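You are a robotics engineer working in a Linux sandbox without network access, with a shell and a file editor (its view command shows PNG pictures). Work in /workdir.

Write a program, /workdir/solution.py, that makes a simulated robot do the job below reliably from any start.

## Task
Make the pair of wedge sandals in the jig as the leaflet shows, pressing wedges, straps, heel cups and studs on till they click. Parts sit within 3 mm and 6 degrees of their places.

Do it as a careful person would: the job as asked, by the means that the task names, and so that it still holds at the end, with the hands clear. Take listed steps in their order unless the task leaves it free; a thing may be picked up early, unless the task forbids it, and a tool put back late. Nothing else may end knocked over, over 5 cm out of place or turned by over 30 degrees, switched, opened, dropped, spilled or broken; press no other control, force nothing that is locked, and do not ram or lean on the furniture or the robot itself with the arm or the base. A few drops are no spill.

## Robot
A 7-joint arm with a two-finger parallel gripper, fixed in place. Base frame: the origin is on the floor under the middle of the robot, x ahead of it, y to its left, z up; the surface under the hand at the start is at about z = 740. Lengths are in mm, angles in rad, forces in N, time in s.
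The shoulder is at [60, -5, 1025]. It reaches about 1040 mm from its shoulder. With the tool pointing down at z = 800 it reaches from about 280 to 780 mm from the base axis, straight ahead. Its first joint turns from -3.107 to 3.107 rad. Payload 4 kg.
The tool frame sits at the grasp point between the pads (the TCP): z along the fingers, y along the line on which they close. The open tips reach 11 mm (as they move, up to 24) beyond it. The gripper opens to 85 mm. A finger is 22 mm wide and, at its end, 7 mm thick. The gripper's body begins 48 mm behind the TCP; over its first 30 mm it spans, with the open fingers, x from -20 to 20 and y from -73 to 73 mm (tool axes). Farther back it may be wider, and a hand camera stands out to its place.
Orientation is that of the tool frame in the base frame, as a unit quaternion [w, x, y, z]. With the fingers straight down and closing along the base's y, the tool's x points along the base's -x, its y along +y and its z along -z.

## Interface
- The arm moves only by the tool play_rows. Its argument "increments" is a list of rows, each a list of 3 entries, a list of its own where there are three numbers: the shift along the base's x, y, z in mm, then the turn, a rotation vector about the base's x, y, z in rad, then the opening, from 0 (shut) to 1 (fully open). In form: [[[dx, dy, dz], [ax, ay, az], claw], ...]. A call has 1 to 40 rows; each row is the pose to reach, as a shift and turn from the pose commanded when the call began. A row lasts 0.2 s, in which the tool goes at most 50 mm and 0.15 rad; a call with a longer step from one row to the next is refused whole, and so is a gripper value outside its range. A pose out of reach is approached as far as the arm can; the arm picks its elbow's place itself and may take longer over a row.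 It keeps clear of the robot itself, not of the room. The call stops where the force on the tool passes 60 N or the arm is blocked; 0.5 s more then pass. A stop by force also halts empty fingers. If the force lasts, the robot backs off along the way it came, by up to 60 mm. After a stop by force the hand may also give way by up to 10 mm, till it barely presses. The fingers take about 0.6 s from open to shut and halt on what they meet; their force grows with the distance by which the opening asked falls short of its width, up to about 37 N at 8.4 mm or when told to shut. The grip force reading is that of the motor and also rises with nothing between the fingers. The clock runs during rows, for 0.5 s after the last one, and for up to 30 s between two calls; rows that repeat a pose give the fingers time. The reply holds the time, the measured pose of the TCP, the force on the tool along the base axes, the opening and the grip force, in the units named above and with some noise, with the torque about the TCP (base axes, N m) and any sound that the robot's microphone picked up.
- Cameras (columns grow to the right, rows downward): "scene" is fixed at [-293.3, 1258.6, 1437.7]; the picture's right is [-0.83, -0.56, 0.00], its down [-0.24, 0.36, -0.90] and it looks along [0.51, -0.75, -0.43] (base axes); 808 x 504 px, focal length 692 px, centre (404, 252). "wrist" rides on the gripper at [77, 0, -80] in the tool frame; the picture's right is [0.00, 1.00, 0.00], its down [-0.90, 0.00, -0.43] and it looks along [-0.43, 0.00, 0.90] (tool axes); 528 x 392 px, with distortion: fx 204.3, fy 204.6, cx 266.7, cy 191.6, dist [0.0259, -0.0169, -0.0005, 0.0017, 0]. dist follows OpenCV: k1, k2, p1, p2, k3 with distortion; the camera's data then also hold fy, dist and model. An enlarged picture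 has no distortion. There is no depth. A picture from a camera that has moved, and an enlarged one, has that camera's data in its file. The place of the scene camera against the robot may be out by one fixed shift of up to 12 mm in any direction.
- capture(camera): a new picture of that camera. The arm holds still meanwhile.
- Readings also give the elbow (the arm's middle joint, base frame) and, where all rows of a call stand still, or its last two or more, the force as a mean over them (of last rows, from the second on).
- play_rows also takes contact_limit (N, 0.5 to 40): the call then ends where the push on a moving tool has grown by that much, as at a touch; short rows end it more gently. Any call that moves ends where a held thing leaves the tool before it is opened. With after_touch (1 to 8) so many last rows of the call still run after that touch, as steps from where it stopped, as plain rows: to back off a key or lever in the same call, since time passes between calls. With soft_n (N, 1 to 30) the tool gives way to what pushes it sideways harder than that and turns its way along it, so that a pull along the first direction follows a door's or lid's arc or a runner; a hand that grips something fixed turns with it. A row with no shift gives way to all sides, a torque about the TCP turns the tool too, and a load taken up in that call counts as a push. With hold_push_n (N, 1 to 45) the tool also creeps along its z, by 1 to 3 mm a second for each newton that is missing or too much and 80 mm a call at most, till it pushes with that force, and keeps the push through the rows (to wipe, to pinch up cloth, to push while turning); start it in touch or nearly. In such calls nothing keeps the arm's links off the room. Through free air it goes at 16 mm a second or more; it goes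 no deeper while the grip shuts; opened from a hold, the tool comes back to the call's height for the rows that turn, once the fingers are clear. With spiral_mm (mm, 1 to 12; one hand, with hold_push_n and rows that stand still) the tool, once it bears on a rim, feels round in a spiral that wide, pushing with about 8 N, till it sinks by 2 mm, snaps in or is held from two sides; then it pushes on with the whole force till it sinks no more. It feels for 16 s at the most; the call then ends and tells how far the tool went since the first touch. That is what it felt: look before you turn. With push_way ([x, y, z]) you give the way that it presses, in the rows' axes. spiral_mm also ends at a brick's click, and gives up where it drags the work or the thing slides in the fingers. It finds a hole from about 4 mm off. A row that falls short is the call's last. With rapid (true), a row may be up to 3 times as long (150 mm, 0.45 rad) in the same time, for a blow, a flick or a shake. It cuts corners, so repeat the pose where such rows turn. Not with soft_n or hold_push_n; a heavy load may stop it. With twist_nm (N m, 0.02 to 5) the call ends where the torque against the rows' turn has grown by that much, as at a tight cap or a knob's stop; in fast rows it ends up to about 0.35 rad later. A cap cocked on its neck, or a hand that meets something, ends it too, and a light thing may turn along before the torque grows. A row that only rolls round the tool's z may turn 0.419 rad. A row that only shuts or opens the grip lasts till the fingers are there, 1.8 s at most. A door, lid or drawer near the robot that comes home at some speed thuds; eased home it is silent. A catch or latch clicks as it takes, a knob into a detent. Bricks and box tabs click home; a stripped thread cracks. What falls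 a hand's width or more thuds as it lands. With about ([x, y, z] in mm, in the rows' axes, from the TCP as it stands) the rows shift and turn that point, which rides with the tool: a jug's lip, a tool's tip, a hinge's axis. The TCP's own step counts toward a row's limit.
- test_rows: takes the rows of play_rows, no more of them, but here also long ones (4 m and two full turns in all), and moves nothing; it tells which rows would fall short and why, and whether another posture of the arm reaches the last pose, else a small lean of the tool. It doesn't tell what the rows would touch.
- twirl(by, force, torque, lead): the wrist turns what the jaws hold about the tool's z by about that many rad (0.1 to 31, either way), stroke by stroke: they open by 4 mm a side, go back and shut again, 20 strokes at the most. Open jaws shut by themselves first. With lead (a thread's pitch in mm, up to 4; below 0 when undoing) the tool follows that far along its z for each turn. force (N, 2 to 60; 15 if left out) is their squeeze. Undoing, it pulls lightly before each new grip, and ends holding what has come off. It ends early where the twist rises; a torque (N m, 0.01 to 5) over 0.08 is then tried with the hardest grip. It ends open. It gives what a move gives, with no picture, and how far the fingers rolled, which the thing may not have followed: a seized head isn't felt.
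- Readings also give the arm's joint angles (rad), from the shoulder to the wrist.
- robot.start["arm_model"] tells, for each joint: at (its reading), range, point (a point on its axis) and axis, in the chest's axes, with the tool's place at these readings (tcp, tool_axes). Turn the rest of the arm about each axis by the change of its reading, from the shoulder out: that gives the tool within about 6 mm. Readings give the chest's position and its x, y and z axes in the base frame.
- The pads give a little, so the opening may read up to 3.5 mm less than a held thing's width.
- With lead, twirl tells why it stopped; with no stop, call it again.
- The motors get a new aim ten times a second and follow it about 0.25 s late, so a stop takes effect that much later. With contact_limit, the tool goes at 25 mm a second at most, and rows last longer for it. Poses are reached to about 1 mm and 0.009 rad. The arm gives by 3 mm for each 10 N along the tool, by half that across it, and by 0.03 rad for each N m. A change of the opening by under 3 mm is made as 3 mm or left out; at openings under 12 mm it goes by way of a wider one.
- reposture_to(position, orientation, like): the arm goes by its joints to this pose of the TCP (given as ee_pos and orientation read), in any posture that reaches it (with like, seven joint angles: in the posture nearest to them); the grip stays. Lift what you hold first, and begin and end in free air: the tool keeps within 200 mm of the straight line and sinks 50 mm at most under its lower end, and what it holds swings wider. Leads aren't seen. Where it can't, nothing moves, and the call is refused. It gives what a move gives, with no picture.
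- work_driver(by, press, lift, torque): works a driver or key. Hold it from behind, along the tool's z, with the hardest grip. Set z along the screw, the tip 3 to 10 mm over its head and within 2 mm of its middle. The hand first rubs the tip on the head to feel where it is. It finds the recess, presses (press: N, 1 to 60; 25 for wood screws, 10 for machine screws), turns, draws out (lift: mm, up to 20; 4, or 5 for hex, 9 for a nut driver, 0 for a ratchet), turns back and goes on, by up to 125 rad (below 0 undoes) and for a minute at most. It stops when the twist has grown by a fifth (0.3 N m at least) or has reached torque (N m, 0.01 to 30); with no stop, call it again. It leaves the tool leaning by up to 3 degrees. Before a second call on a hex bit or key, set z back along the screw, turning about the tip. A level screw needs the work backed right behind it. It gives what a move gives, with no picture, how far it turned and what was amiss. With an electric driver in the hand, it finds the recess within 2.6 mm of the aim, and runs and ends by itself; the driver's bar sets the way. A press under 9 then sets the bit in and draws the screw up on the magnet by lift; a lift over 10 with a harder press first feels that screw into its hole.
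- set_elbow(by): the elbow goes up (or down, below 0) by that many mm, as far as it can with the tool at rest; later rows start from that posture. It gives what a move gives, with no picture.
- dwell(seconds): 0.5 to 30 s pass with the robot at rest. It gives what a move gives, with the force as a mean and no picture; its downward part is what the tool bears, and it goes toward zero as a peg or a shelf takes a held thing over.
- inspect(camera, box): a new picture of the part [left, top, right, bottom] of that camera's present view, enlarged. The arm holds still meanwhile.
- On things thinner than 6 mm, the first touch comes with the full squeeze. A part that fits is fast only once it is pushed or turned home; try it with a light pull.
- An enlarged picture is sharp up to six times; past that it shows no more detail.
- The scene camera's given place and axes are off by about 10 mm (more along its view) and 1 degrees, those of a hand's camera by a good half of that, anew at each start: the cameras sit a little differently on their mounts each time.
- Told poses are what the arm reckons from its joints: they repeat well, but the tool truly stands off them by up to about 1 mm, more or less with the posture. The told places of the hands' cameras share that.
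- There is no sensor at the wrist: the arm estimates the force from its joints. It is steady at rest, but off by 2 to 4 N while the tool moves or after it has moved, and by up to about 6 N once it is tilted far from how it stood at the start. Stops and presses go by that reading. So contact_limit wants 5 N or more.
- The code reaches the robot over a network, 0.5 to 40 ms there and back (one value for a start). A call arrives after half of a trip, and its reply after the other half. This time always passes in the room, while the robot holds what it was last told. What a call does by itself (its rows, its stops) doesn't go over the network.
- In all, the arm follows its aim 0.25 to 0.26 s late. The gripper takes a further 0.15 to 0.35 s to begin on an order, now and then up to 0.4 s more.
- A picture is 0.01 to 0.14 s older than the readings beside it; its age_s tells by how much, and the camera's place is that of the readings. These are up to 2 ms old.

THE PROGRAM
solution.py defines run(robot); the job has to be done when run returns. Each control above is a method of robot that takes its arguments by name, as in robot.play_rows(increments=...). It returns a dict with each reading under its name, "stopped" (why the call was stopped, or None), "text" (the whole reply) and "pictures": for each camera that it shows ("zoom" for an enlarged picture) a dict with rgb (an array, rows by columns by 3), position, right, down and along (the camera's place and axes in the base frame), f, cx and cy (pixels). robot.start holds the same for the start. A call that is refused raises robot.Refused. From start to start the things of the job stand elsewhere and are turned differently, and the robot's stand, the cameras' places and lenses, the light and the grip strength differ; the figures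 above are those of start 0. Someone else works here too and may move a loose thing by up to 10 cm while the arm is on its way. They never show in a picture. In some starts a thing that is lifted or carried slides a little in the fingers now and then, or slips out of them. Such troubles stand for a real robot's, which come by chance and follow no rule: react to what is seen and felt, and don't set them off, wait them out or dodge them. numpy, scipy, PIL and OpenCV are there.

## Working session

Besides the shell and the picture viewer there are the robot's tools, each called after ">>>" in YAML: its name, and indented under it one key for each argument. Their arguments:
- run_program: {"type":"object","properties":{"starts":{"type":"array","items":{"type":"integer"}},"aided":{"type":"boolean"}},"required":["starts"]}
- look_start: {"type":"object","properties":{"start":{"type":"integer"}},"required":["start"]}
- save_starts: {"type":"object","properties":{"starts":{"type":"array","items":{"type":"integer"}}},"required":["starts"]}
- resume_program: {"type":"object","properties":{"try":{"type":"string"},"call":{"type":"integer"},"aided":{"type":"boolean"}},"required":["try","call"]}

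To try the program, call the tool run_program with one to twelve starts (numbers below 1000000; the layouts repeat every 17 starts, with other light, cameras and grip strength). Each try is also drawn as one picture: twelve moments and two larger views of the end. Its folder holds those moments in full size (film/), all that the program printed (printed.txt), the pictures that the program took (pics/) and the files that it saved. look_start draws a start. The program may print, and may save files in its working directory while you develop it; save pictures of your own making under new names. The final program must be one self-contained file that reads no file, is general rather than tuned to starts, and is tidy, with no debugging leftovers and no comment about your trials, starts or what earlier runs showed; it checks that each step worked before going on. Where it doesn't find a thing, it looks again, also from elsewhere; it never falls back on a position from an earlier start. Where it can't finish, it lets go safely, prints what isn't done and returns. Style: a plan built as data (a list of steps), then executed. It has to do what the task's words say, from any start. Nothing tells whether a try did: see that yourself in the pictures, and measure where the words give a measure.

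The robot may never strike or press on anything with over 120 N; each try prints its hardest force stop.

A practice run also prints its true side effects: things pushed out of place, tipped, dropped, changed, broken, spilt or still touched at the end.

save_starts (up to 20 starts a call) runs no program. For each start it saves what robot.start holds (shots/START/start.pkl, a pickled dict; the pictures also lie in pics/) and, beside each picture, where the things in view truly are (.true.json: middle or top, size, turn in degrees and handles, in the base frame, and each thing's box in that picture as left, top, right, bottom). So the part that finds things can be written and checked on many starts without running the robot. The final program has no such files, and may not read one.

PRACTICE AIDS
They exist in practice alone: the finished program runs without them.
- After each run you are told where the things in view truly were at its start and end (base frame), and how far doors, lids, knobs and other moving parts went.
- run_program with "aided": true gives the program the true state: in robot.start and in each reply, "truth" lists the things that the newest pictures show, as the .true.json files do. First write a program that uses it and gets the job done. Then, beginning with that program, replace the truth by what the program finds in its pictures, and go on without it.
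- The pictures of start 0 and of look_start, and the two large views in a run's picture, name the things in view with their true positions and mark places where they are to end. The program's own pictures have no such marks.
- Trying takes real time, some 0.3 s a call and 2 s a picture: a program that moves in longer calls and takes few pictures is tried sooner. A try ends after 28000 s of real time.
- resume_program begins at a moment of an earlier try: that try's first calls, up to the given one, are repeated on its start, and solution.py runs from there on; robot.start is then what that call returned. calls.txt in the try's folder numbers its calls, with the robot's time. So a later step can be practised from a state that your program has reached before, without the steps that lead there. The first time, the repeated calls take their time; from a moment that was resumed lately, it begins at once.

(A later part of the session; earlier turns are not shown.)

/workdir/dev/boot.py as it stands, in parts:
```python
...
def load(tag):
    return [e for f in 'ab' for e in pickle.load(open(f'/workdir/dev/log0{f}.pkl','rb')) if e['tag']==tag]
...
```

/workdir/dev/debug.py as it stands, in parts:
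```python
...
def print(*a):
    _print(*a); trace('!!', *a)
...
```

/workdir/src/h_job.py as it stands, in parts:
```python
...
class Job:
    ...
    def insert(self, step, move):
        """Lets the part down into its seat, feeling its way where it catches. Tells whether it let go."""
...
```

>>> run_program:
  starts: [83,84,85,86,87,88,89,90,91,92,93,94]

```text
start 83: the program ran to its end; ended at 1064 s after 618 calls; force stops 0; side effects: none; picture: runs/051_start83/film.png
truly, at the start (base frame, mm): left outsole middle [394.0, 230.0, 752.0], turned -89.0 degrees; left midsole middle [390.0, 350.0, 744.0], turned -85.0 degrees; large flower middle [701.0, 317.0, 743.0], turned 46.0 degrees; right outsole middle [389.0, -156.0, 752.0], turned -87.0 degrees; right midsole middle [400.0, -259.0, 744.0], turned -90.0 degrees; large flower middle [600.0, -61.0, 743.0], turned -98.0 degrees; left cork wedge middle [372.0, 539.0, 758.0], turned 71.0 degrees; left toe strap middle [662.0, 210.0, 751.0], turned 30.0 degrees; narrow strap middle [617.0, 297.0, 752.0], turned -59.0 degrees; instep strap middle [543.0, 165.0, 780.0], turned 104.0 degrees; heel cup middle [603.0, 87.0, 761.0], turned 5.0 degrees; flower stud middle [497.0, -85.0, 746.0], turned -55.0 degrees; right cork wedge middle [390.0, -373.0, 758.0], turned -93.0 degrees; right toe strap middle [695.0, -381.0, 751.0], turned -163.0 degrees; narrow strap middle [644.0, -44.0, 753.0], turned -150.0 degrees; instep strap middle [677.0, -154.0, 750.0], turned 130.0 degrees
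truly, at the end (base frame, mm): left outsole middle [409.0, 108.0, 762.0], turned -91.0 degrees; left midsole middle [409.0, 108.0, 762.0], turned -91.0 degrees; large flower middle [472.0, -7.0, 824.0], turned 65.0 degrees; small flower middle [472.0, 107.0, 831.0], turned -91.0 degrees; right outsole middle [409.0, -8.0, 762.0], turned -90.0 degrees; right midsole middle [409.0, -8.0, 762.0], turned -89.0 degrees; large flower middle [472.0, 107.0, 824.0], turned -91.0 degrees; small flower middle [472.0, -7.0, 831.0], turned 90.0 degrees; left cork wedge middle [409.0, 108.0, 785.0], turned -91.0 degrees; left toe strap middle [472.0, 106.0, 808.0], turned -91.0 degrees; narrow strap middle [422.0, -13.0, 805.0], turned -89.0 degrees; instep strap middle [375.0, 113.0, 815.0], turned 89.0 degrees; heel cup middle [313.0, 111.0, 814.0], turned -91.0 degrees; flower stud middle [472.0, -7.0, 841.0], turned -63.0 degrees; right cork wedge middle [409.0, -8.0, 785.0], turned -89.0 degrees; right toe strap middle [472.0, -7.0, 808.0], turned -89.0 degrees
Both sandals are made.

start 84: the program ran to its end; ended at 1155 s after 687 calls; force stops 0; side effects: none; picture: runs/051_start84/film.png
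truly, at the start (base frame, mm): left outsole middle [392.0, 350.0, 752.0], turned -96.0 degrees; left midsole middle [400.0, 459.0, 744.0], turned -90.0 degrees; large flower middle [696.0, 219.0, 743.0], turned -40.0 degrees; small flower middle [658.0, 73.0, 743.0], turned 81.0 degrees; right outsole middle [401.0, -39.0, 752.0], turned -87.0 degrees; right midsole middle [400.0, -159.0, 744.0], turned -90.0 degrees; large flower middle [587.0, 39.0, 743.0], turned 98.0 degrees; small flower middle [591.0, 256.0, 743.0], turned 66.0 degrees; left cork wedge middle [391.0, 620.0, 758.0], turned -128.0 degrees; left toe strap middle [653.0, 594.0, 751.0], turned -77.0 degrees; narrow strap middle [707.0, 482.0, 749.0], turned -30.0 degrees; instep strap middle [675.0, 337.0, 750.0], turned 30.0 degrees; heel cup middle [591.0, 192.0, 761.0], turned -90.0 degrees; flower stud middle [669.0, -97.0, 746.0], turned -18.0 degrees; right cork wedge middle [454.0, -351.0, 758.0], turned -19.0 degrees; right toe strap middle [688.0, -193.0, 751.0], turned -77.0 degrees
truly, at the end (base frame, mm): left outsole middle [408.0, 208.0, 762.0], turned -91.0 degrees; left midsole middle [408.0, 208.0, 762.0], turned -91.0 degrees; large flower middle [470.0, 206.0, 824.0], turned -39.0 degrees; small flower middle [471.0, 95.0, 831.0], turned 90.0 degrees; right outsole middle [408.0, 92.0, 762.0], turned -89.0 degrees; right midsole middle [408.0, 93.0, 762.0], turned -89.0 degrees; large flower middle [471.0, 94.0, 824.0], turned 117.0 degrees; small flower middle [470.0, 206.0, 831.0], turned 86.0 degrees; left cork wedge middle [408.0, 208.0, 785.0], turned -91.0 degrees; left toe strap middle [471.0, 206.0, 808.0], turned 89.0 degrees; narrow strap middle [421.0, 212.0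, 805.0], turned 89.0 degrees; instep strap middle [374.0, 87.0, 815.0], turned 91.0 degrees; heel cup middle [312.0, 88.0, 814.0], turned -89.0 degrees; flower stud middle [471.0, 206.0, 841.0], turned -4.0 degrees; right cork wedge middle [408.0, 92.0, 785.0], turned -89.0 degrees; right toe strap middle [471.0, 95.0, 808.0], turned -89.0 degrees
right outsole: the part has moved
left toe strap: stopped in row 7: the held thing left the tool; the commanded pose is now the measured one
right instep strap: stopped in row 12: the held thing left the tool; the commanded pose is now the measured one
Both sandals are made.

start 85: the program ran to its end; ended at 1088 s after 638 calls; force stops 0; side effects: none; picture: runs/051_start85/film.png
truly, at the start (base frame, mm): left outsole middle [442.0, 235.0, 752.0], turned -87.0 degrees; left midsole middle [435.0, 347.0, 744.0], turned -90.0 degrees; large flower middle [543.0, 509.0, 743.0], turned 34.0 degrees; small flower middle [720.0, 226.0, 743.0], turned -126.0 degrees; right outsole middle [436.0, -130.0, 752.0], turned 104.0 degrees; right midsole middle [450.0, -259.0, 744.0], turned -90.0 degrees; left cork wedge middle [404.0, 539.0, 758.0], turned -3.0 degrees; left toe strap middle [735.0, 395.0, 751.0], turned 86.0 degrees; narrow strap middle [833.0, 304.0, 749.0], turned 48.0 degrees; instep strap middle [643.0, 205.0, 754.0], turned 47.0 degrees; heel cup middle [612.0, 141.0, 761.0], turned -38.0 degrees; flower stud middle [691.0, 305.0, 746.0], turned -173.0 degrees; right cork wedge middle [457.0, -438.0, 758.0], turned -151.0 degrees; right toe strap middle [629.0, -414.0, 755.0], turned 78.0 degrees; narrow strap middle [631.0, 5.0, 749.0], turned -54.0 degrees; instep strap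 middle [715.0, -131.0, 750.0], turned -86.0 degrees
truly, at the end (base frame, mm): left outsole middle [459.0, 108.0, 762.0], turned -91.0 degrees; left midsole middle [459.0, 107.0, 762.0], turned -91.0 degrees; large flower middle [522.0, -7.0, 824.0], turned 13.0 degrees; small flower middle [521.0, 105.0, 831.0], turned -151.0 degrees; right outsole middle [459.0, -9.0, 762.0], turned -89.0 degrees; right midsole middle [459.0, -9.0, 762.0], turned -89.0 degrees; large flower middle [522.0, 105.0, 824.0], turned -90.0 degrees; small flower middle [522.0, -6.0, 831.0], turned 91.0 degrees; left cork wedge middle [459.0, 108.0, 785.0], turned -91.0 degrees; left toe strap middle [522.0, 106.0, 808.0], turned -91.0 degrees; narrow strap middle [472.0, -13.0, 805.0], turned 91.0 degrees; instep strap middle [425.0, -14.0, 815.0], turned 91.0 degrees; heel cup middle [363.0, 111.0, 814.0], turned -91.0 degrees; flower stud middle [522.0, 106.0, 841.0], turned -167.0 degrees; right cork wedge middle [459.0, -9.0, 785.0], turned -89.0 degrees; right toe strap middle [522.0, -7.0, 808.0], turned -89.0 degrees
left narrow strap: the part has moved
Both sandals are made.

start 86: the program ran to its end; ended at 1162 s after 671 calls; force stops 0; side effects: none; picture: runs/051_start86/film.png
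truly, at the start (base frame, mm): left outsole middle [452.0, 289.0, 752.0], turned -93.0 degrees; left midsole middle [444.0, 397.0, 744.0], turned -89.0 degrees; large flower middle [638.0, 204.0, 743.0], turned -86.0 degrees; small flower middle [699.0, 482.0, 743.0], turned -174.0 degrees; right outsole middle [438.0, -112.0, 752.0], turned -91.0 degrees; right midsole middle [450.0, -209.0, 744.0], turned -90.0 degrees; large flower middle [640.0, -13.0, 743.0], turned -90.0 degrees; small flower middle [731.0, 171.0, 743.0], turned 98.0 degrees; left cork wedge middle [418.0, 583.0, 758.0], turned -173.0 degrees; left toe strap middle [609.0, 608.0, 751.0], turned -154.0 degrees; narrow strap middle [737.0, 401.0, 749.0], turned -19.0 degrees; instep strap middle [732.0, 259.0, 750.0], turned 129.0 degrees; heel cup middle [638.0, 128.0, 761.0], turned -101.0 degrees; flower stud middle [707.0, 95.0, 746.0], turned -37.0 degrees; right cork wedge middle [469.0, -400.0, 758.0], turned -164.0 degrees; right toe strap middle [711.0, -230.0, 751.0], turned -28.0 degrees
truly, at the end (base frame, mm): left outsole middle [459.0, 158.0, 762.0], turned -91.0 degrees; left midsole middle [459.0, 158.0, 762.0], turned -91.0 degrees; large flower middle [522.0, 156.0, 824.0], turned -91.0 degrees; small flower middle [521.0, 44.0, 831.0], turned 150.0 degrees; right outsole middle [458.0, 43.0, 762.0], turned -90.0 degrees; right midsole middle [459.0, 43.0, 762.0], turned -90.0 degrees; large flower middle [522.0, 44.0, 824.0], turned -90.0 degrees; small flower middle [522.0, 156.0, 831.0], turned 89.0 degrees; left cork wedge middle [459.0, 158.0, 785.0], turned -91.0 degrees; left toe strap middle [522.0, 156.0, 808.0], turned -91.0 degrees; narrow strap middle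 [471.0, 39.0, 805.0], turned 90.0 degrees; instep strap middle [424.0, 39.0, 815.0], turned 90.0 degrees; heel cup middle [363.0, 162.0, 814.0], turned -91.0 degrees; flower stud middle [522.0, 156.0, 841.0], turned -39.0 degrees; right cork wedge middle [458.0, 43.0, 785.0], turned -90.0 degrees; right toe strap middle [521.0, 44.0, 808.0], turned -90.0 degrees
left wedge: the part slipped out
left toe strap: stopped in row 15: the held thing left the tool; the commanded pose is now the measured one
Both sandals are made.

start 87: the program ran to its end; ended at 1107 s after 659 calls; force stops 0; side effects: none; picture: runs/051_start87/film.png
truly, at the start (base frame, mm): left outsole middle [395.0, 181.0, 752.0], turned -89.0 degrees; left midsole middle [401.0, 296.0, 744.0], turned -91.0 degrees; large flower middle [652.0, -48.0, 743.0], turned -171.0 degrees; small flower middle [669.0, 168.0, 743.0], turned -1.0 degrees; right outsole middle [401.0, -193.0, 752.0], turned -91.0 degrees; right midsole middle [395.0, -299.0, 744.0], turned -90.0 degrees; large flower middle [590.0, -113.0, 743.0], turned -90.0 degrees; small flower middle [680.0, 62.0, 743.0], turned -60.0 degrees; left cork wedge middle [351.0, 493.0, 758.0], turned -11.0 degrees; left toe strap middle [650.0, 520.0, 751.0], turned -146.0 degrees; narrow strap middle [601.0, 281.0, 754.0], turned 84.0 degrees; instep strap middle [685.0, 412.0, 750.0], turned -77.0 degrees; heel cup middle [599.0, 69.0, 761.0], turned 55.0 degrees; flower stud middle [657.0, 328.0, 746.0], turned -149.0 degrees; right cork wedge middle [439.0, -504.0, 758.0], turned 161.0 degrees; right toe strap middle [655.0, -303.0, 751.0], turned -16.0 degrees
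truly, at the end (base frame, mm): left outsole middle [409.0, 57.0, 762.0], turned -90.0 degrees; left midsole middle [409.0, 57.0, 762.0], turned -90.0 degrees; large flower middle [472.0, -57.0, 824.0], turned 167.0 degrees; small flower middle [472.0, -56.0, 831.0], turned -30.0 degrees; right outsole middle [409.0, -58.0, 762.0], turned -89.0 degrees; right midsole middle [409.0, -58.0, 762.0], turned -89.0 degrees; large flower middle [472.0, 57.0, 824.0], turned -92.0 degrees; small flower middle [471.0, 57.0, 831.0], turned -94.0 degrees; left cork wedge middle [409.0, 57.0, 785.0], turned -90.0 degrees; left toe strap middle [472.0, 56.0, 808.0], turned -90.0 degrees; narrow strap middle [422.0, -63.0, 805.0], turned 91.0 degrees; instep strap middle [375.0, 62.0, 815.0], turned -90.0 degrees; heel cup middle [313.0, -61.0, 814.0], turned -89.0 degrees; flower stud middle [472.0, 56.0, 841.0], turned -145.0 degrees; right cork wedge middle [409.0, -58.0, 785.0], turned -89.0 degrees; right toe strap middle [472.0, -57.0, 808.0], turned -89.0 degrees
Both sandals are made.

start 88: the program ran to its end; ended at 1087 s after 628 calls; force stops 0; side effects: none; picture: runs/051_start88/film.png
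truly, at the start (base frame, mm): left outsole middle [422.0, 352.0, 752.0], turned -90.0 degrees; left midsole middle [465.0, 456.0, 744.0], turned -92.0 degrees; large flower middle [703.0, 478.0, 743.0], turned 22.0 degrees; small flower middle [615.0, 127.0, 743.0], turned -33.0 degrees; right outsole middle [413.0, -35.0, 752.0], turned -78.0 degrees; right midsole middle [450.0, -159.0, 744.0], turned -90.0 degrees; large flower middle [709.0, 72.0, 743.0], turned -78.0 degrees; small flower middle [739.0, 238.0, 743.0], turned 151.0 degrees; left cork wedge middle [458.0, 636.0, 758.0], turned 40.0 degrees; left toe strap middle [771.0, 599.0, 751.0], turned 153.0 degrees; narrow strap middle [641.0, 284.0, 752.0], turned -179.0 degrees; instep strap middle [726.0, 157.0, 750.0], turned -62.0 degrees; heel cup middle [635.0, 206.0, 761.0], turned -77.0 degrees; flower stud middle [750.0, 303.0, 746.0], turned 107.0 degrees; right cork wedge middle [411.0, -350.0, 758.0], turned -154.0 degrees; right toe strap middle [697.0, -122.0, 751.0], turned -150.0 degrees
truly, at the end (base frame, mm): left outsole middle [459.0, 209.0, 762.0], turned -90.0 degrees; left midsole middle [459.0, 209.0, 762.0], turned -90.0 degrees; large flower middle [522.0, 93.0, 824.0], turned 13.0 degrees; small flower middle [522.0, 208.0, 831.0], turned -30.0 degrees; right outsole middle [459.0, 92.0, 762.0], turned -90.0 degrees; right midsole middle [459.0, 92.0, 762.0], turned -90.0 degrees; large flower middle [522.0, 208.0, 824.0], turned -90.0 degrees; small flower middle [522.0, 93.0, 831.0], turned 150.0 degrees; left cork wedge middle [459.0, 209.0, 785.0], turned -90.0 degrees; left toe strap middle [522.0, 208.0, 808.0], turned -90.0 degrees; narrow strap middle [472.0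, 213.0, 805.0], turned 90.0 degrees; instep strap middle [425.0, 214.0, 815.0], turned -90.0 degrees; heel cup middle [363.0, 211.0, 814.0], turned -91.0 degrees; flower stud middle [522.0, 93.0, 841.0], turned 101.0 degrees; right cork wedge middle [459.0, 92.0, 785.0], turned -90.0 degrees; right toe strap middle [522.0, 93.0, 808.0], turned -90.0 degrees
Both sandals are made.

start 89: the program ran to its end; ended at 1160 s after 692 calls; force stops 0; side effects: none; picture: runs/051_start89/film.png
truly, at the start (base frame, mm): left outsole middle [440.0, 259.0, 752.0], turned -92.0 degrees; left midsole middle [450.0, 359.0, 744.0], turned -90.0 degrees; large flower middle [813.0, 301.0, 743.0], turned -166.0 degrees; small flower middle [721.0, 215.0, 743.0], turned 93.0 degrees; right outsole middle [438.0, -141.0, 752.0], turned -90.0 degrees; right midsole middle [453.0, -252.0, 744.0], turned -93.0 degrees; large flower middle [643.0, -28.0, 743.0], turned -4.0 degrees; small flower middle [717.0, 165.0, 743.0], turned -12.0 degrees; left cork wedge middle [444.0, 529.0, 758.0], turned -45.0 degrees; left toe strap middle [654.0, 516.0, 753.0], turned 86.0 degrees; narrow strap middle [624.0, 320.0, 754.0], turned 177.0 degrees; instep strap middle [745.0, 68.0, 750.0], turned 179.0 degrees; heel cup middle [664.0, 80.0, 761.0], turned -101.0 degrees; flower stud middle [760.0, 2.0, 746.0], turned 102.0 degrees; right cork wedge middle [435.0, -362.0, 758.0], turned -93.0 degrees; right toe strap middle [740.0, -287.0, 751.0], turned 170.0 degrees
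truly, at the end (base frame, mm): left outsole middle [459.0, 108.0, 762.0], turned -90.0 degrees; left midsole middle [459.0, 108.0, 762.0], turned -90.0 degrees; large flower middle [522.0, -8.0, 824.0], turned 168.0 degrees; small flower middle [522.0, -8.0, 831.0], turned 89.0 degrees; right outsole middle [459.0, -7.0, 762.0], turned -90.0 degrees; right midsole middle [459.0, -7.0, 762.0], turned -90.0 degrees; large flower middle [522.0, 107.0, 824.0], turned 13.0 degrees; small flower middle [522.0, 107.0, 831.0], turned -31.0 degrees; left cork wedge middle [459.0, 108.0, 785.0], turned -90.0 degrees; left toe strap middle [522.0, 107.0, 807.0], turned -90.0 degrees; narrow strap middle [472.0, -12.0, 805.0], turned -91.0 degrees; instep strap middle [425.0, 113.0, 815.0], turned 90.0 degrees; heel cup middle [363.0, 110.0, 814.0], turned -90.0 degrees; flower stud middle [522.0, -7.0, 841.0], turned 107.0 degrees; right cork wedge middle [459.0, -7.0, 785.0], turned -91.0 degrees; right toe strap middle [522.0, -7.0, 808.0], turned -91.0 degrees
right instep strap: the part has moved
Both sandals are made.

start 90: the program ran to its end; ended at 1044 s after 612 calls; force stops 0; side effects: none; picture: runs/051_start90/film.png
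truly, at the start (base frame, mm): left outsole middle [245.0, 442.0, 752.0], turned -41.0 degrees; left midsole middle [160.0, 525.0, 744.0], turned -50.0 degrees; large flower middle [443.0, 533.0, 743.0], turned -45.0 degrees; small flower middle [438.0, 617.0, 743.0], turned -74.0 degrees; right outsole middle [532.0, 174.0, 752.0], turned -41.0 degrees; right midsole middle [607.0, 100.0, 744.0], turned -45.0 degrees; large flower middle [606.0, 388.0, 743.0], turned -59.0 degrees; small flower middle [561.0, 525.0, 743.0], turned -40.0 degrees; left cork wedge middle [95.0, 612.0, 758.0], turned -45.0 degrees; left toe strap middle [177.0, 842.0, 751.0], turned -30.0 degrees; narrow strap middle [-7.0, 660.0, 749.0], turned 95.0 degrees; instep strap middle [312.0, 792.0, 750.0], turned -27.0 degrees; heel cup middle [494.0, 483.0, 761.0], turned -45.0 degrees; flower stud middle [611.0, 540.0, 746.0], turned -31.0 degrees; right cork wedge middle [722.0, -16.0, 758.0], turned 174.0 degrees; right toe strap middle [764.0, 323.0, 751.0], turned -152.0 degrees
truly, at the end (base frame, mm): left outsole middle [353.0, 366.0, 762.0], turned -45.0 degrees; left midsole middle [353.0, 367.0, 762.0], turned -45.0 degrees; large flower middle [480.0, 329.0, 824.0], turned -45.0 degrees; small flower middle [480.0, 329.0, 831.0], turned -105.0 degrees; right outsole middle [436.0, 284.0, 762.0], turned -44.0 degrees; right midsole middle [436.0, 284.0, 762.0], turned -44.0 degrees; large flower middle [398.0, 411.0, 824.0], turned -44.0 degrees; small flower middle [398.0, 411.0, 831.0], turned -44.0 degrees; left cork wedge middle [353.0, 366.0, 785.0], turned -45.0 degrees; left toe strap middle [398.0, 411.0, 807.0], turned -45.0 degrees; narrow strap middle [359.0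, 379.0, 805.0], turned 135.0 degrees; instep strap middle [326.0, 345.0, 815.0], turned -45.0 degrees; heel cup middle [285.0, 300.0, 814.0], turned -44.0 degrees; flower stud middle [480.0, 329.0, 841.0], turned -28.0 degrees; right cork wedge middle [436.0, 284.0, 785.0], turned -44.0 degrees; right toe strap middle [480.0, 329.0, 808.0], turned -44.0 degrees
Both sandals are made.

start 91: the program ran to its end; ended at 1074 s after 619 calls; force stops 0; side effects: none; picture: runs/051_start91/film.png
truly, at the start (base frame, mm): left outsole middle [185.0, 531.0, 752.0], turned -38.0 degrees; left midsole middle [77.0, 607.0, 744.0], turned -51.0 degrees; large flower middle [334.0, 723.0, 743.0], turned 41.0 degrees; small flower middle [487.0, 577.0, 743.0], turned 12.0 degrees; right outsole middle [462.0, 245.0, 752.0], turned -45.0 degrees; right midsole middle [524.0, 150.0, 744.0], turned -42.0 degrees; large flower middle [718.0, 378.0, 743.0], turned -98.0 degrees; small flower middle [614.0, 477.0, 743.0], turned -138.0 degrees; left cork wedge middle [0.0, 714.0, 758.0], turned 126.0 degrees; left toe strap middle [313.0, 869.0, 751.0], turned -140.0 degrees; narrow strap middle [370.0, 797.0, 749.0], turned -120.0 degrees; instep strap middle [559.0, 517.0, 750.0], turned -30.0 degrees; heel cup middle [394.0, 563.0, 761.0], turned 22.0 degrees; flower stud middle [429.0, 656.0, 746.0], turned -121.0 degrees; right cork wedge middle [612.0, 95.0, 758.0], turned -45.0 degrees; right toe strap middle [741.0, 362.0, 757.0], turned -139.0 degrees
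truly, at the end (base frame, mm): left outsole middle [282.0, 436.0, 762.0], turned -45.0 degrees; left midsole middle [283.0, 437.0, 762.0], turned -45.0 degrees; large flower middle [328.0, 480.0, 824.0], turned 58.0 degrees; small flower middle [328.0, 480.0, 831.0], turned 15.0 degrees; right outsole middle [366.0, 354.0, 762.0], turned -45.0 degrees; right midsole middle [366.0, 354.0, 762.0], turned -44.0 degrees; large flower middle [409.0, 399.0, 824.0], turned -96.0 degrees; small flower middle [410.0, 399.0, 831.0], turned -164.0 degrees; left cork wedge middle [282.0, 436.0, 785.0], turned -45.0 degrees; left toe strap middle [328.0, 480.0, 808.0], turned -45.0 degrees; narrow strap middle [378.0, 360.0, 805.0], turned -44.0 degrees; instep strap middle [255.0, 416.0, 815.0], turned -45.0 degrees; heel cup middle [300.0, 284.0, 814.0], turned -44.0 degrees; flower stud middle [328.0, 480.0, 841.0], turned -117.0 degrees; right cork wedge middle [366.0, 354.0, 785.0], turned -44.0 degrees; right toe strap middle [409.0, 399.0, 808.0], turned -44.0 degrees
left outsole: the part has moved
Both sandals are made.

start 92: the program ran to its end; ended at 1015 s after 593 calls; force stops 0; side effects: none; picture: runs/051_start92/film.png
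truly, at the start (base frame, mm): left outsole middle [452.0, 281.0, 752.0], turned -88.0 degrees; left midsole middle [446.0, 402.0, 744.0], turned -95.0 degrees; large flower middle [741.0, 206.0, 743.0], turned 123.0 degrees; small flower middle [762.0, 300.0, 743.0], turned 156.0 degrees; right outsole middle [446.0, -92.0, 752.0], turned -98.0 degrees; right midsole middle [450.0, -209.0, 744.0], turned -90.0 degrees; large flower middle [640.0, -9.0, 743.0], turned -92.0 degrees; small flower middle [745.0, -33.0, 743.0], turned 74.0 degrees; left cork wedge middle [450.0, 515.0, 758.0], turned -90.0 degrees; left toe strap middle [798.0, 468.0, 751.0], turned -81.0 degrees; narrow strap middle [705.0, 392.0, 749.0], turned 100.0 degrees; instep strap middle [377.0, 639.0, 750.0], turned -115.0 degrees; heel cup middle [641.0, 141.0, 761.0], turned -110.0 degrees; flower stud middle [707.0, 334.0, 746.0], turned -89.0 degrees; right cork wedge middle [442.0, -309.0, 758.0], turned -90.0 degrees; right toe strap middle [726.0, -257.0, 751.0], turned 145.0 degrees
truly, at the end (base frame, mm): left outsole middle [459.0, 158.0, 762.0], turned -91.0 degrees; left midsole middle [459.0, 158.0, 762.0], turned -91.0 degrees; large flower middle [522.0, 43.0, 824.0], turned 117.0 degrees; small flower middle [522.0, 43.0, 831.0], turned 151.0 degrees; right outsole middle [459.0, 42.0, 762.0], turned -90.0 degrees; right midsole middle [459.0, 42.0, 762.0], turned -90.0 degrees; large flower middle [522.0, 157.0, 824.0], turned -90.0 degrees; small flower middle [522.0, 156.0, 831.0], turned 90.0 degrees; left cork wedge middle [459.0, 158.0, 785.0], turned -91.0 degrees; left toe strap middle [522.0, 156.0, 808.0], turned -91.0 degrees; narrow strap middle [472.0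, 37.0, 805.0], turned 90.0 degrees; instep strap middle [425.0, 37.0, 815.0], turned -90.0 degrees; heel cup middle [363.0, 39.0, 814.0], turned -90.0 degrees; flower stud middle [522.0, 43.0, 841.0], turned -95.0 degrees; right cork wedge middle [459.0, 42.0, 785.0], turned -90.0 degrees; right toe strap middle [522.0, 43.0, 808.0], turned -90.0 degrees
Both sandals are made.

start 93: the program ran to its end; ended at 1148 s after 663 calls; force stops 0; side effects: none; picture: runs/051_start93/film.png
truly, at the start (base frame, mm): left outsole middle [430.0, 298.0, 752.0], turned 87.0 degrees; left midsole middle [433.0, 412.0, 744.0], turned -95.0 degrees; large flower middle [660.0, 169.0, 743.0], turned -76.0 degrees; small flower middle [751.0, 360.0, 743.0], turned 55.0 degrees; right outsole middle [425.0, -91.0, 752.0], turned -86.0 degrees; right midsole middle [455.0, -213.0, 744.0], turned -87.0 degrees; large flower middle [640.0, -13.0, 743.0], turned -90.0 degrees; small flower middle [752.0, -27.0, 743.0], turned -108.0 degrees; left cork wedge middle [454.0, 572.0, 758.0], turned -64.0 degrees; left toe strap middle [672.0, 410.0, 753.0], turned 62.0 degrees; narrow strap middle [741.0, 203.0, 749.0], turned 81.0 degrees; instep strap middle [635.0, 147.0, 754.0], turned 16.0 degrees; heel cup middle [731.0, 91.0, 761.0], turned -27.0 degrees; flower stud middle [678.0, 299.0, 746.0], turned -118.0 degrees; right cork wedge middle [455.0, -384.0, 758.0], turned 125.0 degrees; right toe strap middle [674.0, -171.0, 751.0], turned -98.0 degrees
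truly, at the end (base frame, mm): left outsole middle [459.0, 158.0, 762.0], turned -91.0 degrees; left midsole middle [459.0, 158.0, 762.0], turned -91.0 degrees; large flower middle [522.0, 156.0, 824.0], turned -91.0 degrees; small flower middle [522.0, 43.0, 831.0], turned 27.0 degrees; right outsole middle [459.0, 43.0, 762.0], turned -90.0 degrees; right midsole middle [459.0, 43.0, 762.0], turned -90.0 degrees; large flower middle [522.0, 43.0, 824.0], turned -91.0 degrees; small flower middle [522.0, 156.0, 831.0], turned -92.0 degrees; left cork wedge middle [459.0, 158.0, 785.0], turned -91.0 degrees; left toe strap middle [522.0, 156.0, 808.0], turned -91.0 degrees; narrow strap middle [472.0, 38.0, 805.0], turned 90.0 degrees; instep strap middle [425.0, 38.0, 815.0], turned 90.0 degrees; heel cup middle [363.0, 41.0, 814.0], turned -90.0 degrees; flower stud middle [522.0, 156.0, 841.0], turned -110.0 degrees; right cork wedge middle [459.0, 43.0, 785.0], turned -90.0 degrees; right toe strap middle [522.0, 43.0, 808.0], turned -90.0 degrees
right heel cup: the part has moved
Both sandals are made.

start 94: the program ran to its end; ended at 1178 s after 680 calls; force stops 0; side effects: none; picture: runs/051_start94/film.png
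truly, at the start (base frame, mm): left outsole middle [427.0, 285.0, 752.0], turned -81.0 degrees; left midsole middle [441.0, 414.0, 744.0], turned -91.0 degrees; large flower middle [702.0, 520.0, 743.0], turned 180.0 degrees; small flower middle [737.0, 16.0, 743.0], turned 82.0 degrees; right outsole middle [429.0, -85.0, 752.0], turned -94.0 degrees; right midsole middle [441.0, -211.0, 744.0], turned -89.0 degrees; large flower middle [640.0, -13.0, 743.0], turned -90.0 degrees; small flower middle [657.0, 140.0, 743.0], turned 62.0 degrees; left cork wedge middle [427.0, 600.0, 758.0], turned -40.0 degrees; left toe strap middle [623.0, 614.0, 753.0], turned 130.0 degrees; narrow strap middle [682.0, 224.0, 749.0], turned 123.0 degrees; instep strap middle [821.0, 393.0, 750.0], turned -120.0 degrees; heel cup middle [715.0, -174.0, 761.0], turned 43.0 degrees; flower stud middle [693.0, 286.0, 746.0], turned -55.0 degrees; right cork wedge middle [425.0, -396.0, 758.0], turned -11.0 degrees; right toe strap middle [552.0, -405.0, 751.0], turned -99.0 degrees
truly, at the end (base frame, mm): left outsole middle [459.0, 157.0, 762.0], turned -90.0 degrees; left midsole middle [459.0, 157.0, 762.0], turned -90.0 degrees; large flower middle [522.0, 43.0, 824.0], turned 167.0 degrees; small flower middle [522.0, 43.0, 831.0], turned 89.0 degrees; right outsole middle [459.0, 42.0, 762.0], turned -91.0 degrees; right midsole middle [458.0, 43.0, 762.0], turned -90.0 degrees; large flower middle [522.0, 156.0, 824.0], turned -92.0 degrees; small flower middle [522.0, 156.0, 831.0], turned 88.0 degrees; left cork wedge middle [459.0, 157.0, 785.0], turned -90.0 degrees; left toe strap middle [522.0, 155.0, 807.0], turned -91.0 degrees; narrow strap middle [472.0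, 38.0, 805.0], turned 90.0 degrees; instep strap middle [425.0, 38.0, 815.0], turned 90.0 degrees; heel cup middle [363.0, 41.0, 814.0], turned -90.0 degrees; flower stud middle [522.0, 155.0, 841.0], turned -58.0 degrees; right cork wedge middle [459.0, 42.0, 785.0], turned -90.0 degrees; right toe strap middle [522.0, 43.0, 808.0], turned -90.0 degrees
Both sandals are made.
```

View /workdir/runs/051_start84/film.png

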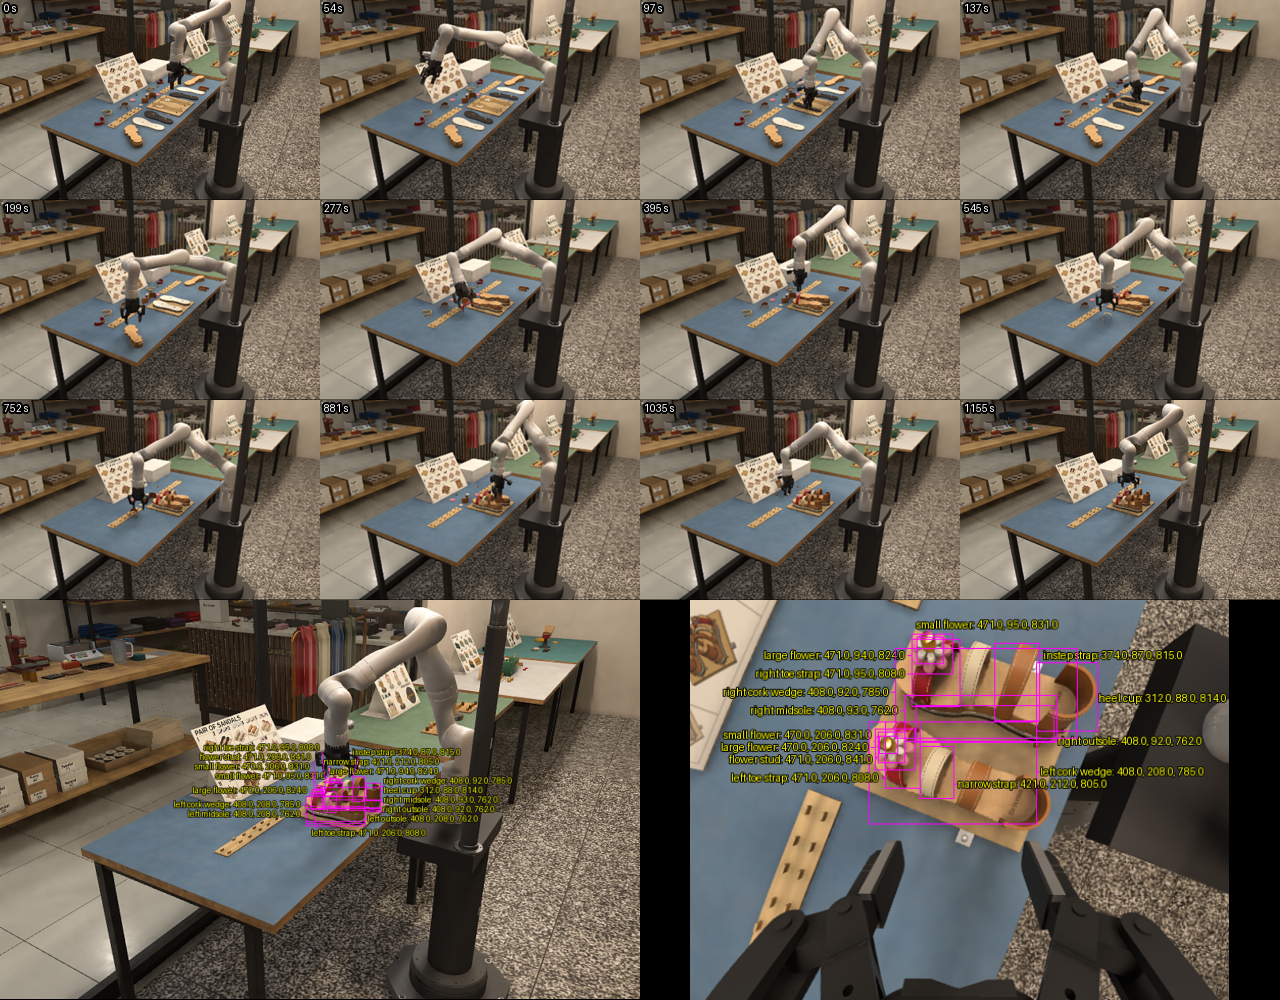

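```bash
cd /workdir; ls runs/051_start84 runs/051_start84/film; ls runs/051_start84/pics | tail -6; cat mont.py
```

```text
runs/051_start84:
calls.txt
film
film.png
pics
printed.txt
solution.py

runs/051_start84/film:
00_0s.png
01_54s.png
02_97s.png
03_137s.png
04_199s.png
05_277s.png
06_395s.png
07_545s.png
08_752s.png
09_881s.png
10_1035s.png
11_1155s.png
737_zoom.json
737_zoom.png
739_zoom.json
739_zoom.png
743_zoom.json
743_zoom.png
import sys,cv2,numpy as np,glob
def mont(files,out,cols=3,rot=False,scale=1,label=True):
    ims=[]
    for f in files:
        im=cv2.imread(f) if isinstance(f,str) else f
        if rot: im=im[::-1,::-1].copy()
        if scale!=1: im=cv2.resize(im,None,fx=scale,fy=scale,interpolation=cv2.INTER_AREA if scale<1 else cv2.INTER_CUBIC)
        if label and isinstance(f,str): cv2.putText(im,f.split('/')[-1][:-4],(3,14),0,0.5,(0,255,255),1)
        ims.append(im)
    h=max(i.shape[0] for i in ims); w=max(i.shape[1] for i in ims)
    rows=(len(ims)+cols-1)//cols
    M=np.zeros((h*rows,w*cols,3),np.uint8)
    for k,i in enumerate(ims): M[k//cols*h:k//cols*h+i.shape[0],k%cols*w:k%cols*w+i.shape[1]]=i
    cv2.imwrite(out,M)
if __name__=='__main__':
    import argparse
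    p=argparse.ArgumentParser(); p.add_argument('files',nargs='+'); p.add_argument('-o',default='tmp/m.png'); p.add_argument('-c',type=int,default=3); p.add_argument('-r',action='store_true'); p.add_argument('-s',type=float,default=1)
    a=p.parse_args(); mont(a.files,a.o,a.c,a.r,a.s)
```

```bash
cd /workdir && for s in 83 84 85 86 87 88; do ls runs/051_start$s/pics/*_zoom.png | sort -V | tail -1; done > tmp/l1.txt; for s in 89 90 91 92 93 94; do ls runs/051_start$s/pics/*_zoom.png | sort -V | tail -1; done > tmp/l2.txt; python3 mont.py $(cat tmp/l1.txt) -o tmp/m1.png -c 3; python3 mont.py $(cat tmp/l2.txt) -o tmp/m2.png -c 3; cat tmp/l1.txt tmp/l2.txt; python3 -c "
import cv2; print(cv2.imread('tmp/m1.png').shape)"
```

```text
runs/051_start83/pics/672_zoom.png
runs/051_start84/pics/743_zoom.png
runs/051_start85/pics/692_zoom.png
runs/051_start86/pics/726_zoom.png
runs/051_start87/pics/714_zoom.png
runs/051_start88/pics/683_zoom.png
runs/051_start89/pics/748_zoom.png
runs/051_start90/pics/665_zoom.png
runs/051_start91/pics/674_zoom.png
runs/051_start92/pics/647_zoom.png
runs/051_start93/pics/718_zoom.png
runs/051_start94/pics/736_zoom.png
(786, 1584, 3)
```

View /workdir/tmp/m1.png

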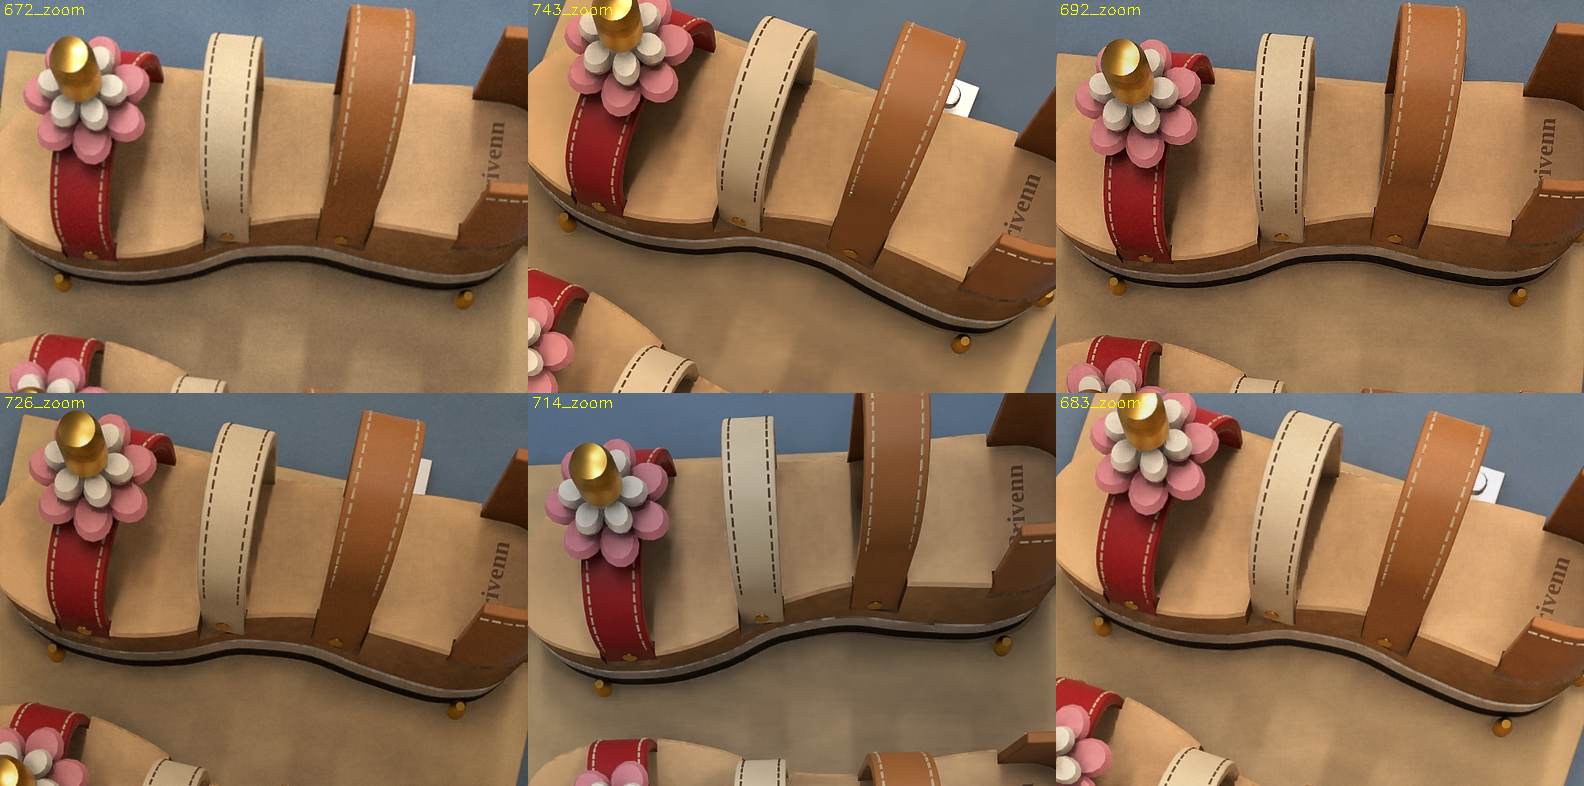

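View /workdir/tmp/m2.png

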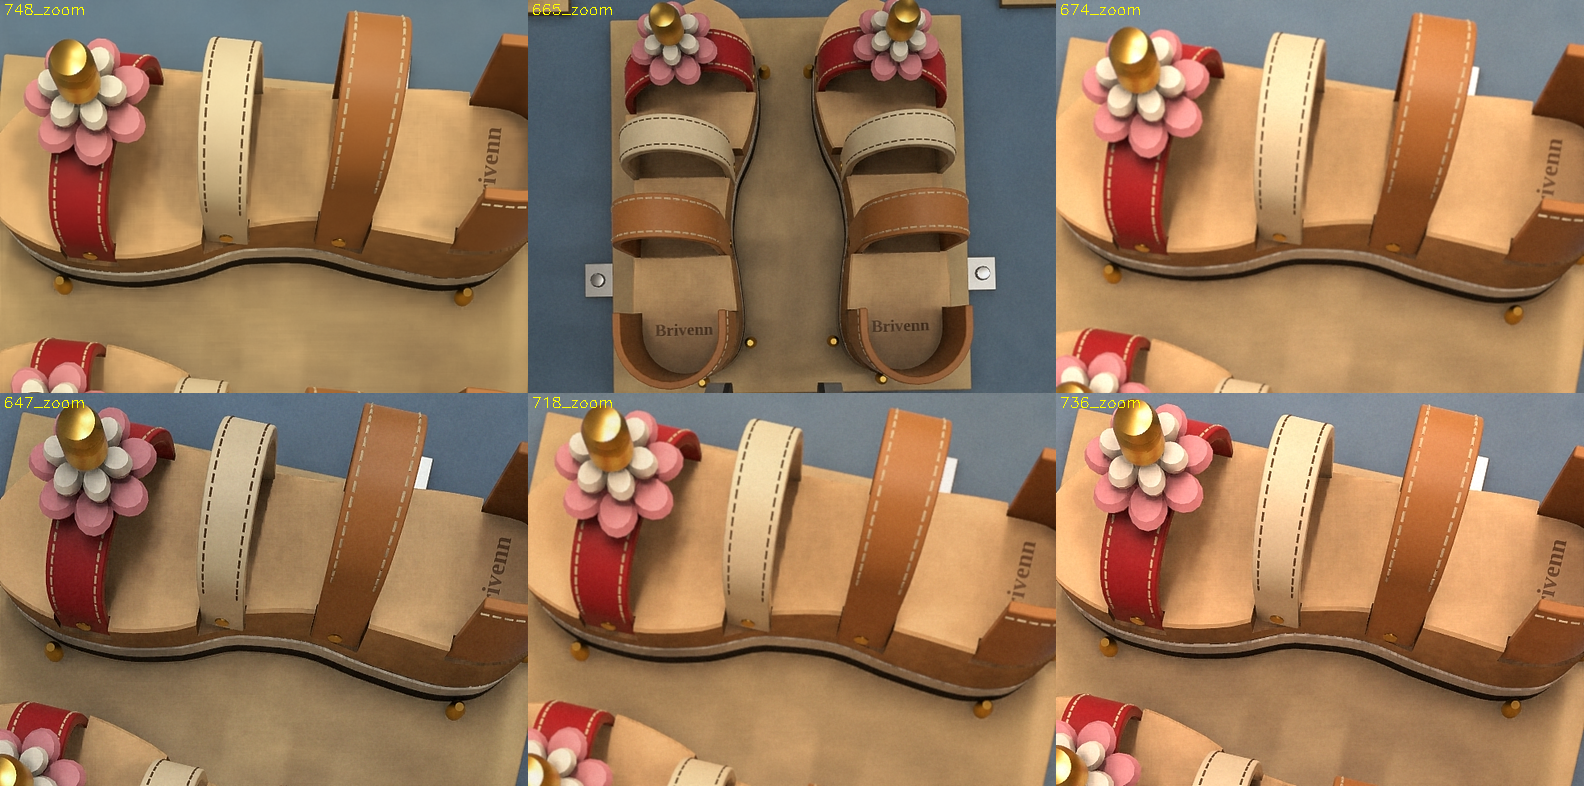

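```bash
cd /workdir && tail -8 runs/051_start84/calls.txt; grep -c snap runs/051_start84/calls.txt; cat runs/051_start84/pics/743_zoom.json | head -c 600; echo; python3 - <<'E'
import glob,json,re,sys
sys.path.insert(0,'.')
from mont import mont
import numpy as np, cv2
ims=[]
for s in range(83,95):
    fs=sorted(glob.glob(f'runs/051_start{s}/pics/*_zoom.json'),key=lambda f:int(re.findall(r'(\d+)_zoom',f)[0]))[-4:]
    info=[json.load(open(f)) for f in fs]
    print(s,[(f.split('/')[-1][:3],round(i['position'][2]),round(i['f'])) for f,i in zip(fs,info)])
E
```

```text
680 1143.2 s play_rows
681 1144.8 s play_rows
682 1144.8 s inspect
683 1147.3 s play_rows
684 1147.3 s inspect
685 1152.8 s play_rows
686 1154.5 s play_rows
687 1154.5 s inspect
0
{"position": [375.3, 230.8, 1049.0], "right": [-0.9272, -0.3744, -0.0162], "down": [-0.3743, 0.9273, -0.0047], "along": [0.0168, 0.0017, -0.9999], "f": 665.4, "cx": 197.4, "cy": 502.6, "age_s": 0.109}
83 [('661', 986, 1227), ('667', 1001, 1227), ('669', 1059, 417), ('672', 1060, 649)]
84 [('731', 987, 1218), ('737', 1001, 1227), ('739', 1049, 374), ('743', 1049, 665)]
85 [('680', 951, 1227), ('687', 985, 1227), ('689', 1048, 419), ('692', 1047, 645)]
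86 [('714', 989, 1227), ('721', 1003, 1227), ('723', 1056, 397), ('726', 1056, 653)]
87 [('702', 952, 1184), ('709', 986, 1220), ('711', 1064, 458), ('714', 1065, 648)]
88 [('671', 1002, 1220), ('677', 1001, 1227), ('679', 1043, 381), ('683', 1044, 669)]
89 [('734', 989, 1226), ('741', 1002, 1218), ('745', 1048, 422), ('748', 1049, 649)]
90 [('654', 934, 1226), ('656', 935, 1226), ('663', 967, 1227), ('665', 1046, 442)]
91 [('667', 968, 1220), ('669', 1053, 401), ('671', 1052, 650), ('674', 1052, 653)]
92 [('634', 968, 1221), ('641', 1000, 1227), ('644', 1048, 393), ('647', 1048, 653)]
93 [('705', 934, 1186), ('712', 966, 1226), ('715', 1055, 397), ('718', 1055, 661)]
94 [('724', 952, 1227), ('731', 985, 1227), ('733', 1058, 394), ('736', 1058, 661)]
```

```bash
cd /workdir && python3 mont.py runs/051_start83/pics/669_zoom.png runs/051_start84/pics/739_zoom.png runs/051_start85/pics/689_zoom.png runs/051_start86/pics/723_zoom.png runs/051_start87/pics/711_zoom.png runs/051_start88/pics/679_zoom.png runs/051_start89/pics/745_zoom.png runs/051_start90/pics/665_zoom.png runs/051_start91/pics/669_zoom.png runs/051_start92/pics/644_zoom.png runs/051_start93/pics/715_zoom.png runs/051_start94/pics/733_zoom.png -o tmp/m1.png -c 4; cmp solution.py runs/051_start94/solution.py && echo same; grep -n "#" solution.py | head -60; sed -n 1,20p solution.py
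```

```text
same
20:# ------------------------------------------------------------------------------ geometry
102:# -------------------------------------------------------------------------------- meshes
218:# --------------------------------------------------------------------------------- parts
219:# Frame of the left sandal: x to its right, y to the toe, z up. The right one is its mirror.
243:STITCHES = level(circle(27.8, 120)[75:106], 37.3)  # on the heel cup's back, under its top rim only
561:# -------------------------------------------------------------------------------- vision
565:COLOURS = {  # ranges of warmth, greenness and brightness, as logs against the blue table
575:LIT_FACES = np.array([  # the tints of table, white, cream, wood, brown, red, pink and brass in full light
578:TELLING_COLOURS = "pink", "brass"  # only one sort of part has each
856:# --------------------------------------------------------------------------------- scene
859:TABLE_SIDE, TABLE_FRONT = 630.0, 150.0  # the table may end this far from the jig's middle
861:          for pitch in (0, -0.12, 0.12) if abs(roll) < 0.6 or not pitch]  # how a sole may lie on things
1182:# ----------------------------------------------------------------------------------- arm
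1433:# ------------------------------------------------------------------------------- planner
1696:# ----------------------------------------------------------------------------------- job
"""Makes the pair of wedge sandals in the jig, in the order of the leaflet.

Every part is a small 3D model that is fitted to the edges in enlarged pictures of the
wrist camera. Lengths are in mm, angles in rad, poses are 4 x 4 matrices in the base frame.
"""
from collections import Counter
from contextlib import suppress
from copy import copy
from functools import cache
from itertools import product
from typing import NamedTuple

import cv2
import numpy as np
from scipy import ndimage
from scipy.optimize import least_squares
from scipy.spatial import cKDTree
from scipy.spatial.transform import Rotation, Slerp

# ------------------------------------------------------------------------------ geometry
```

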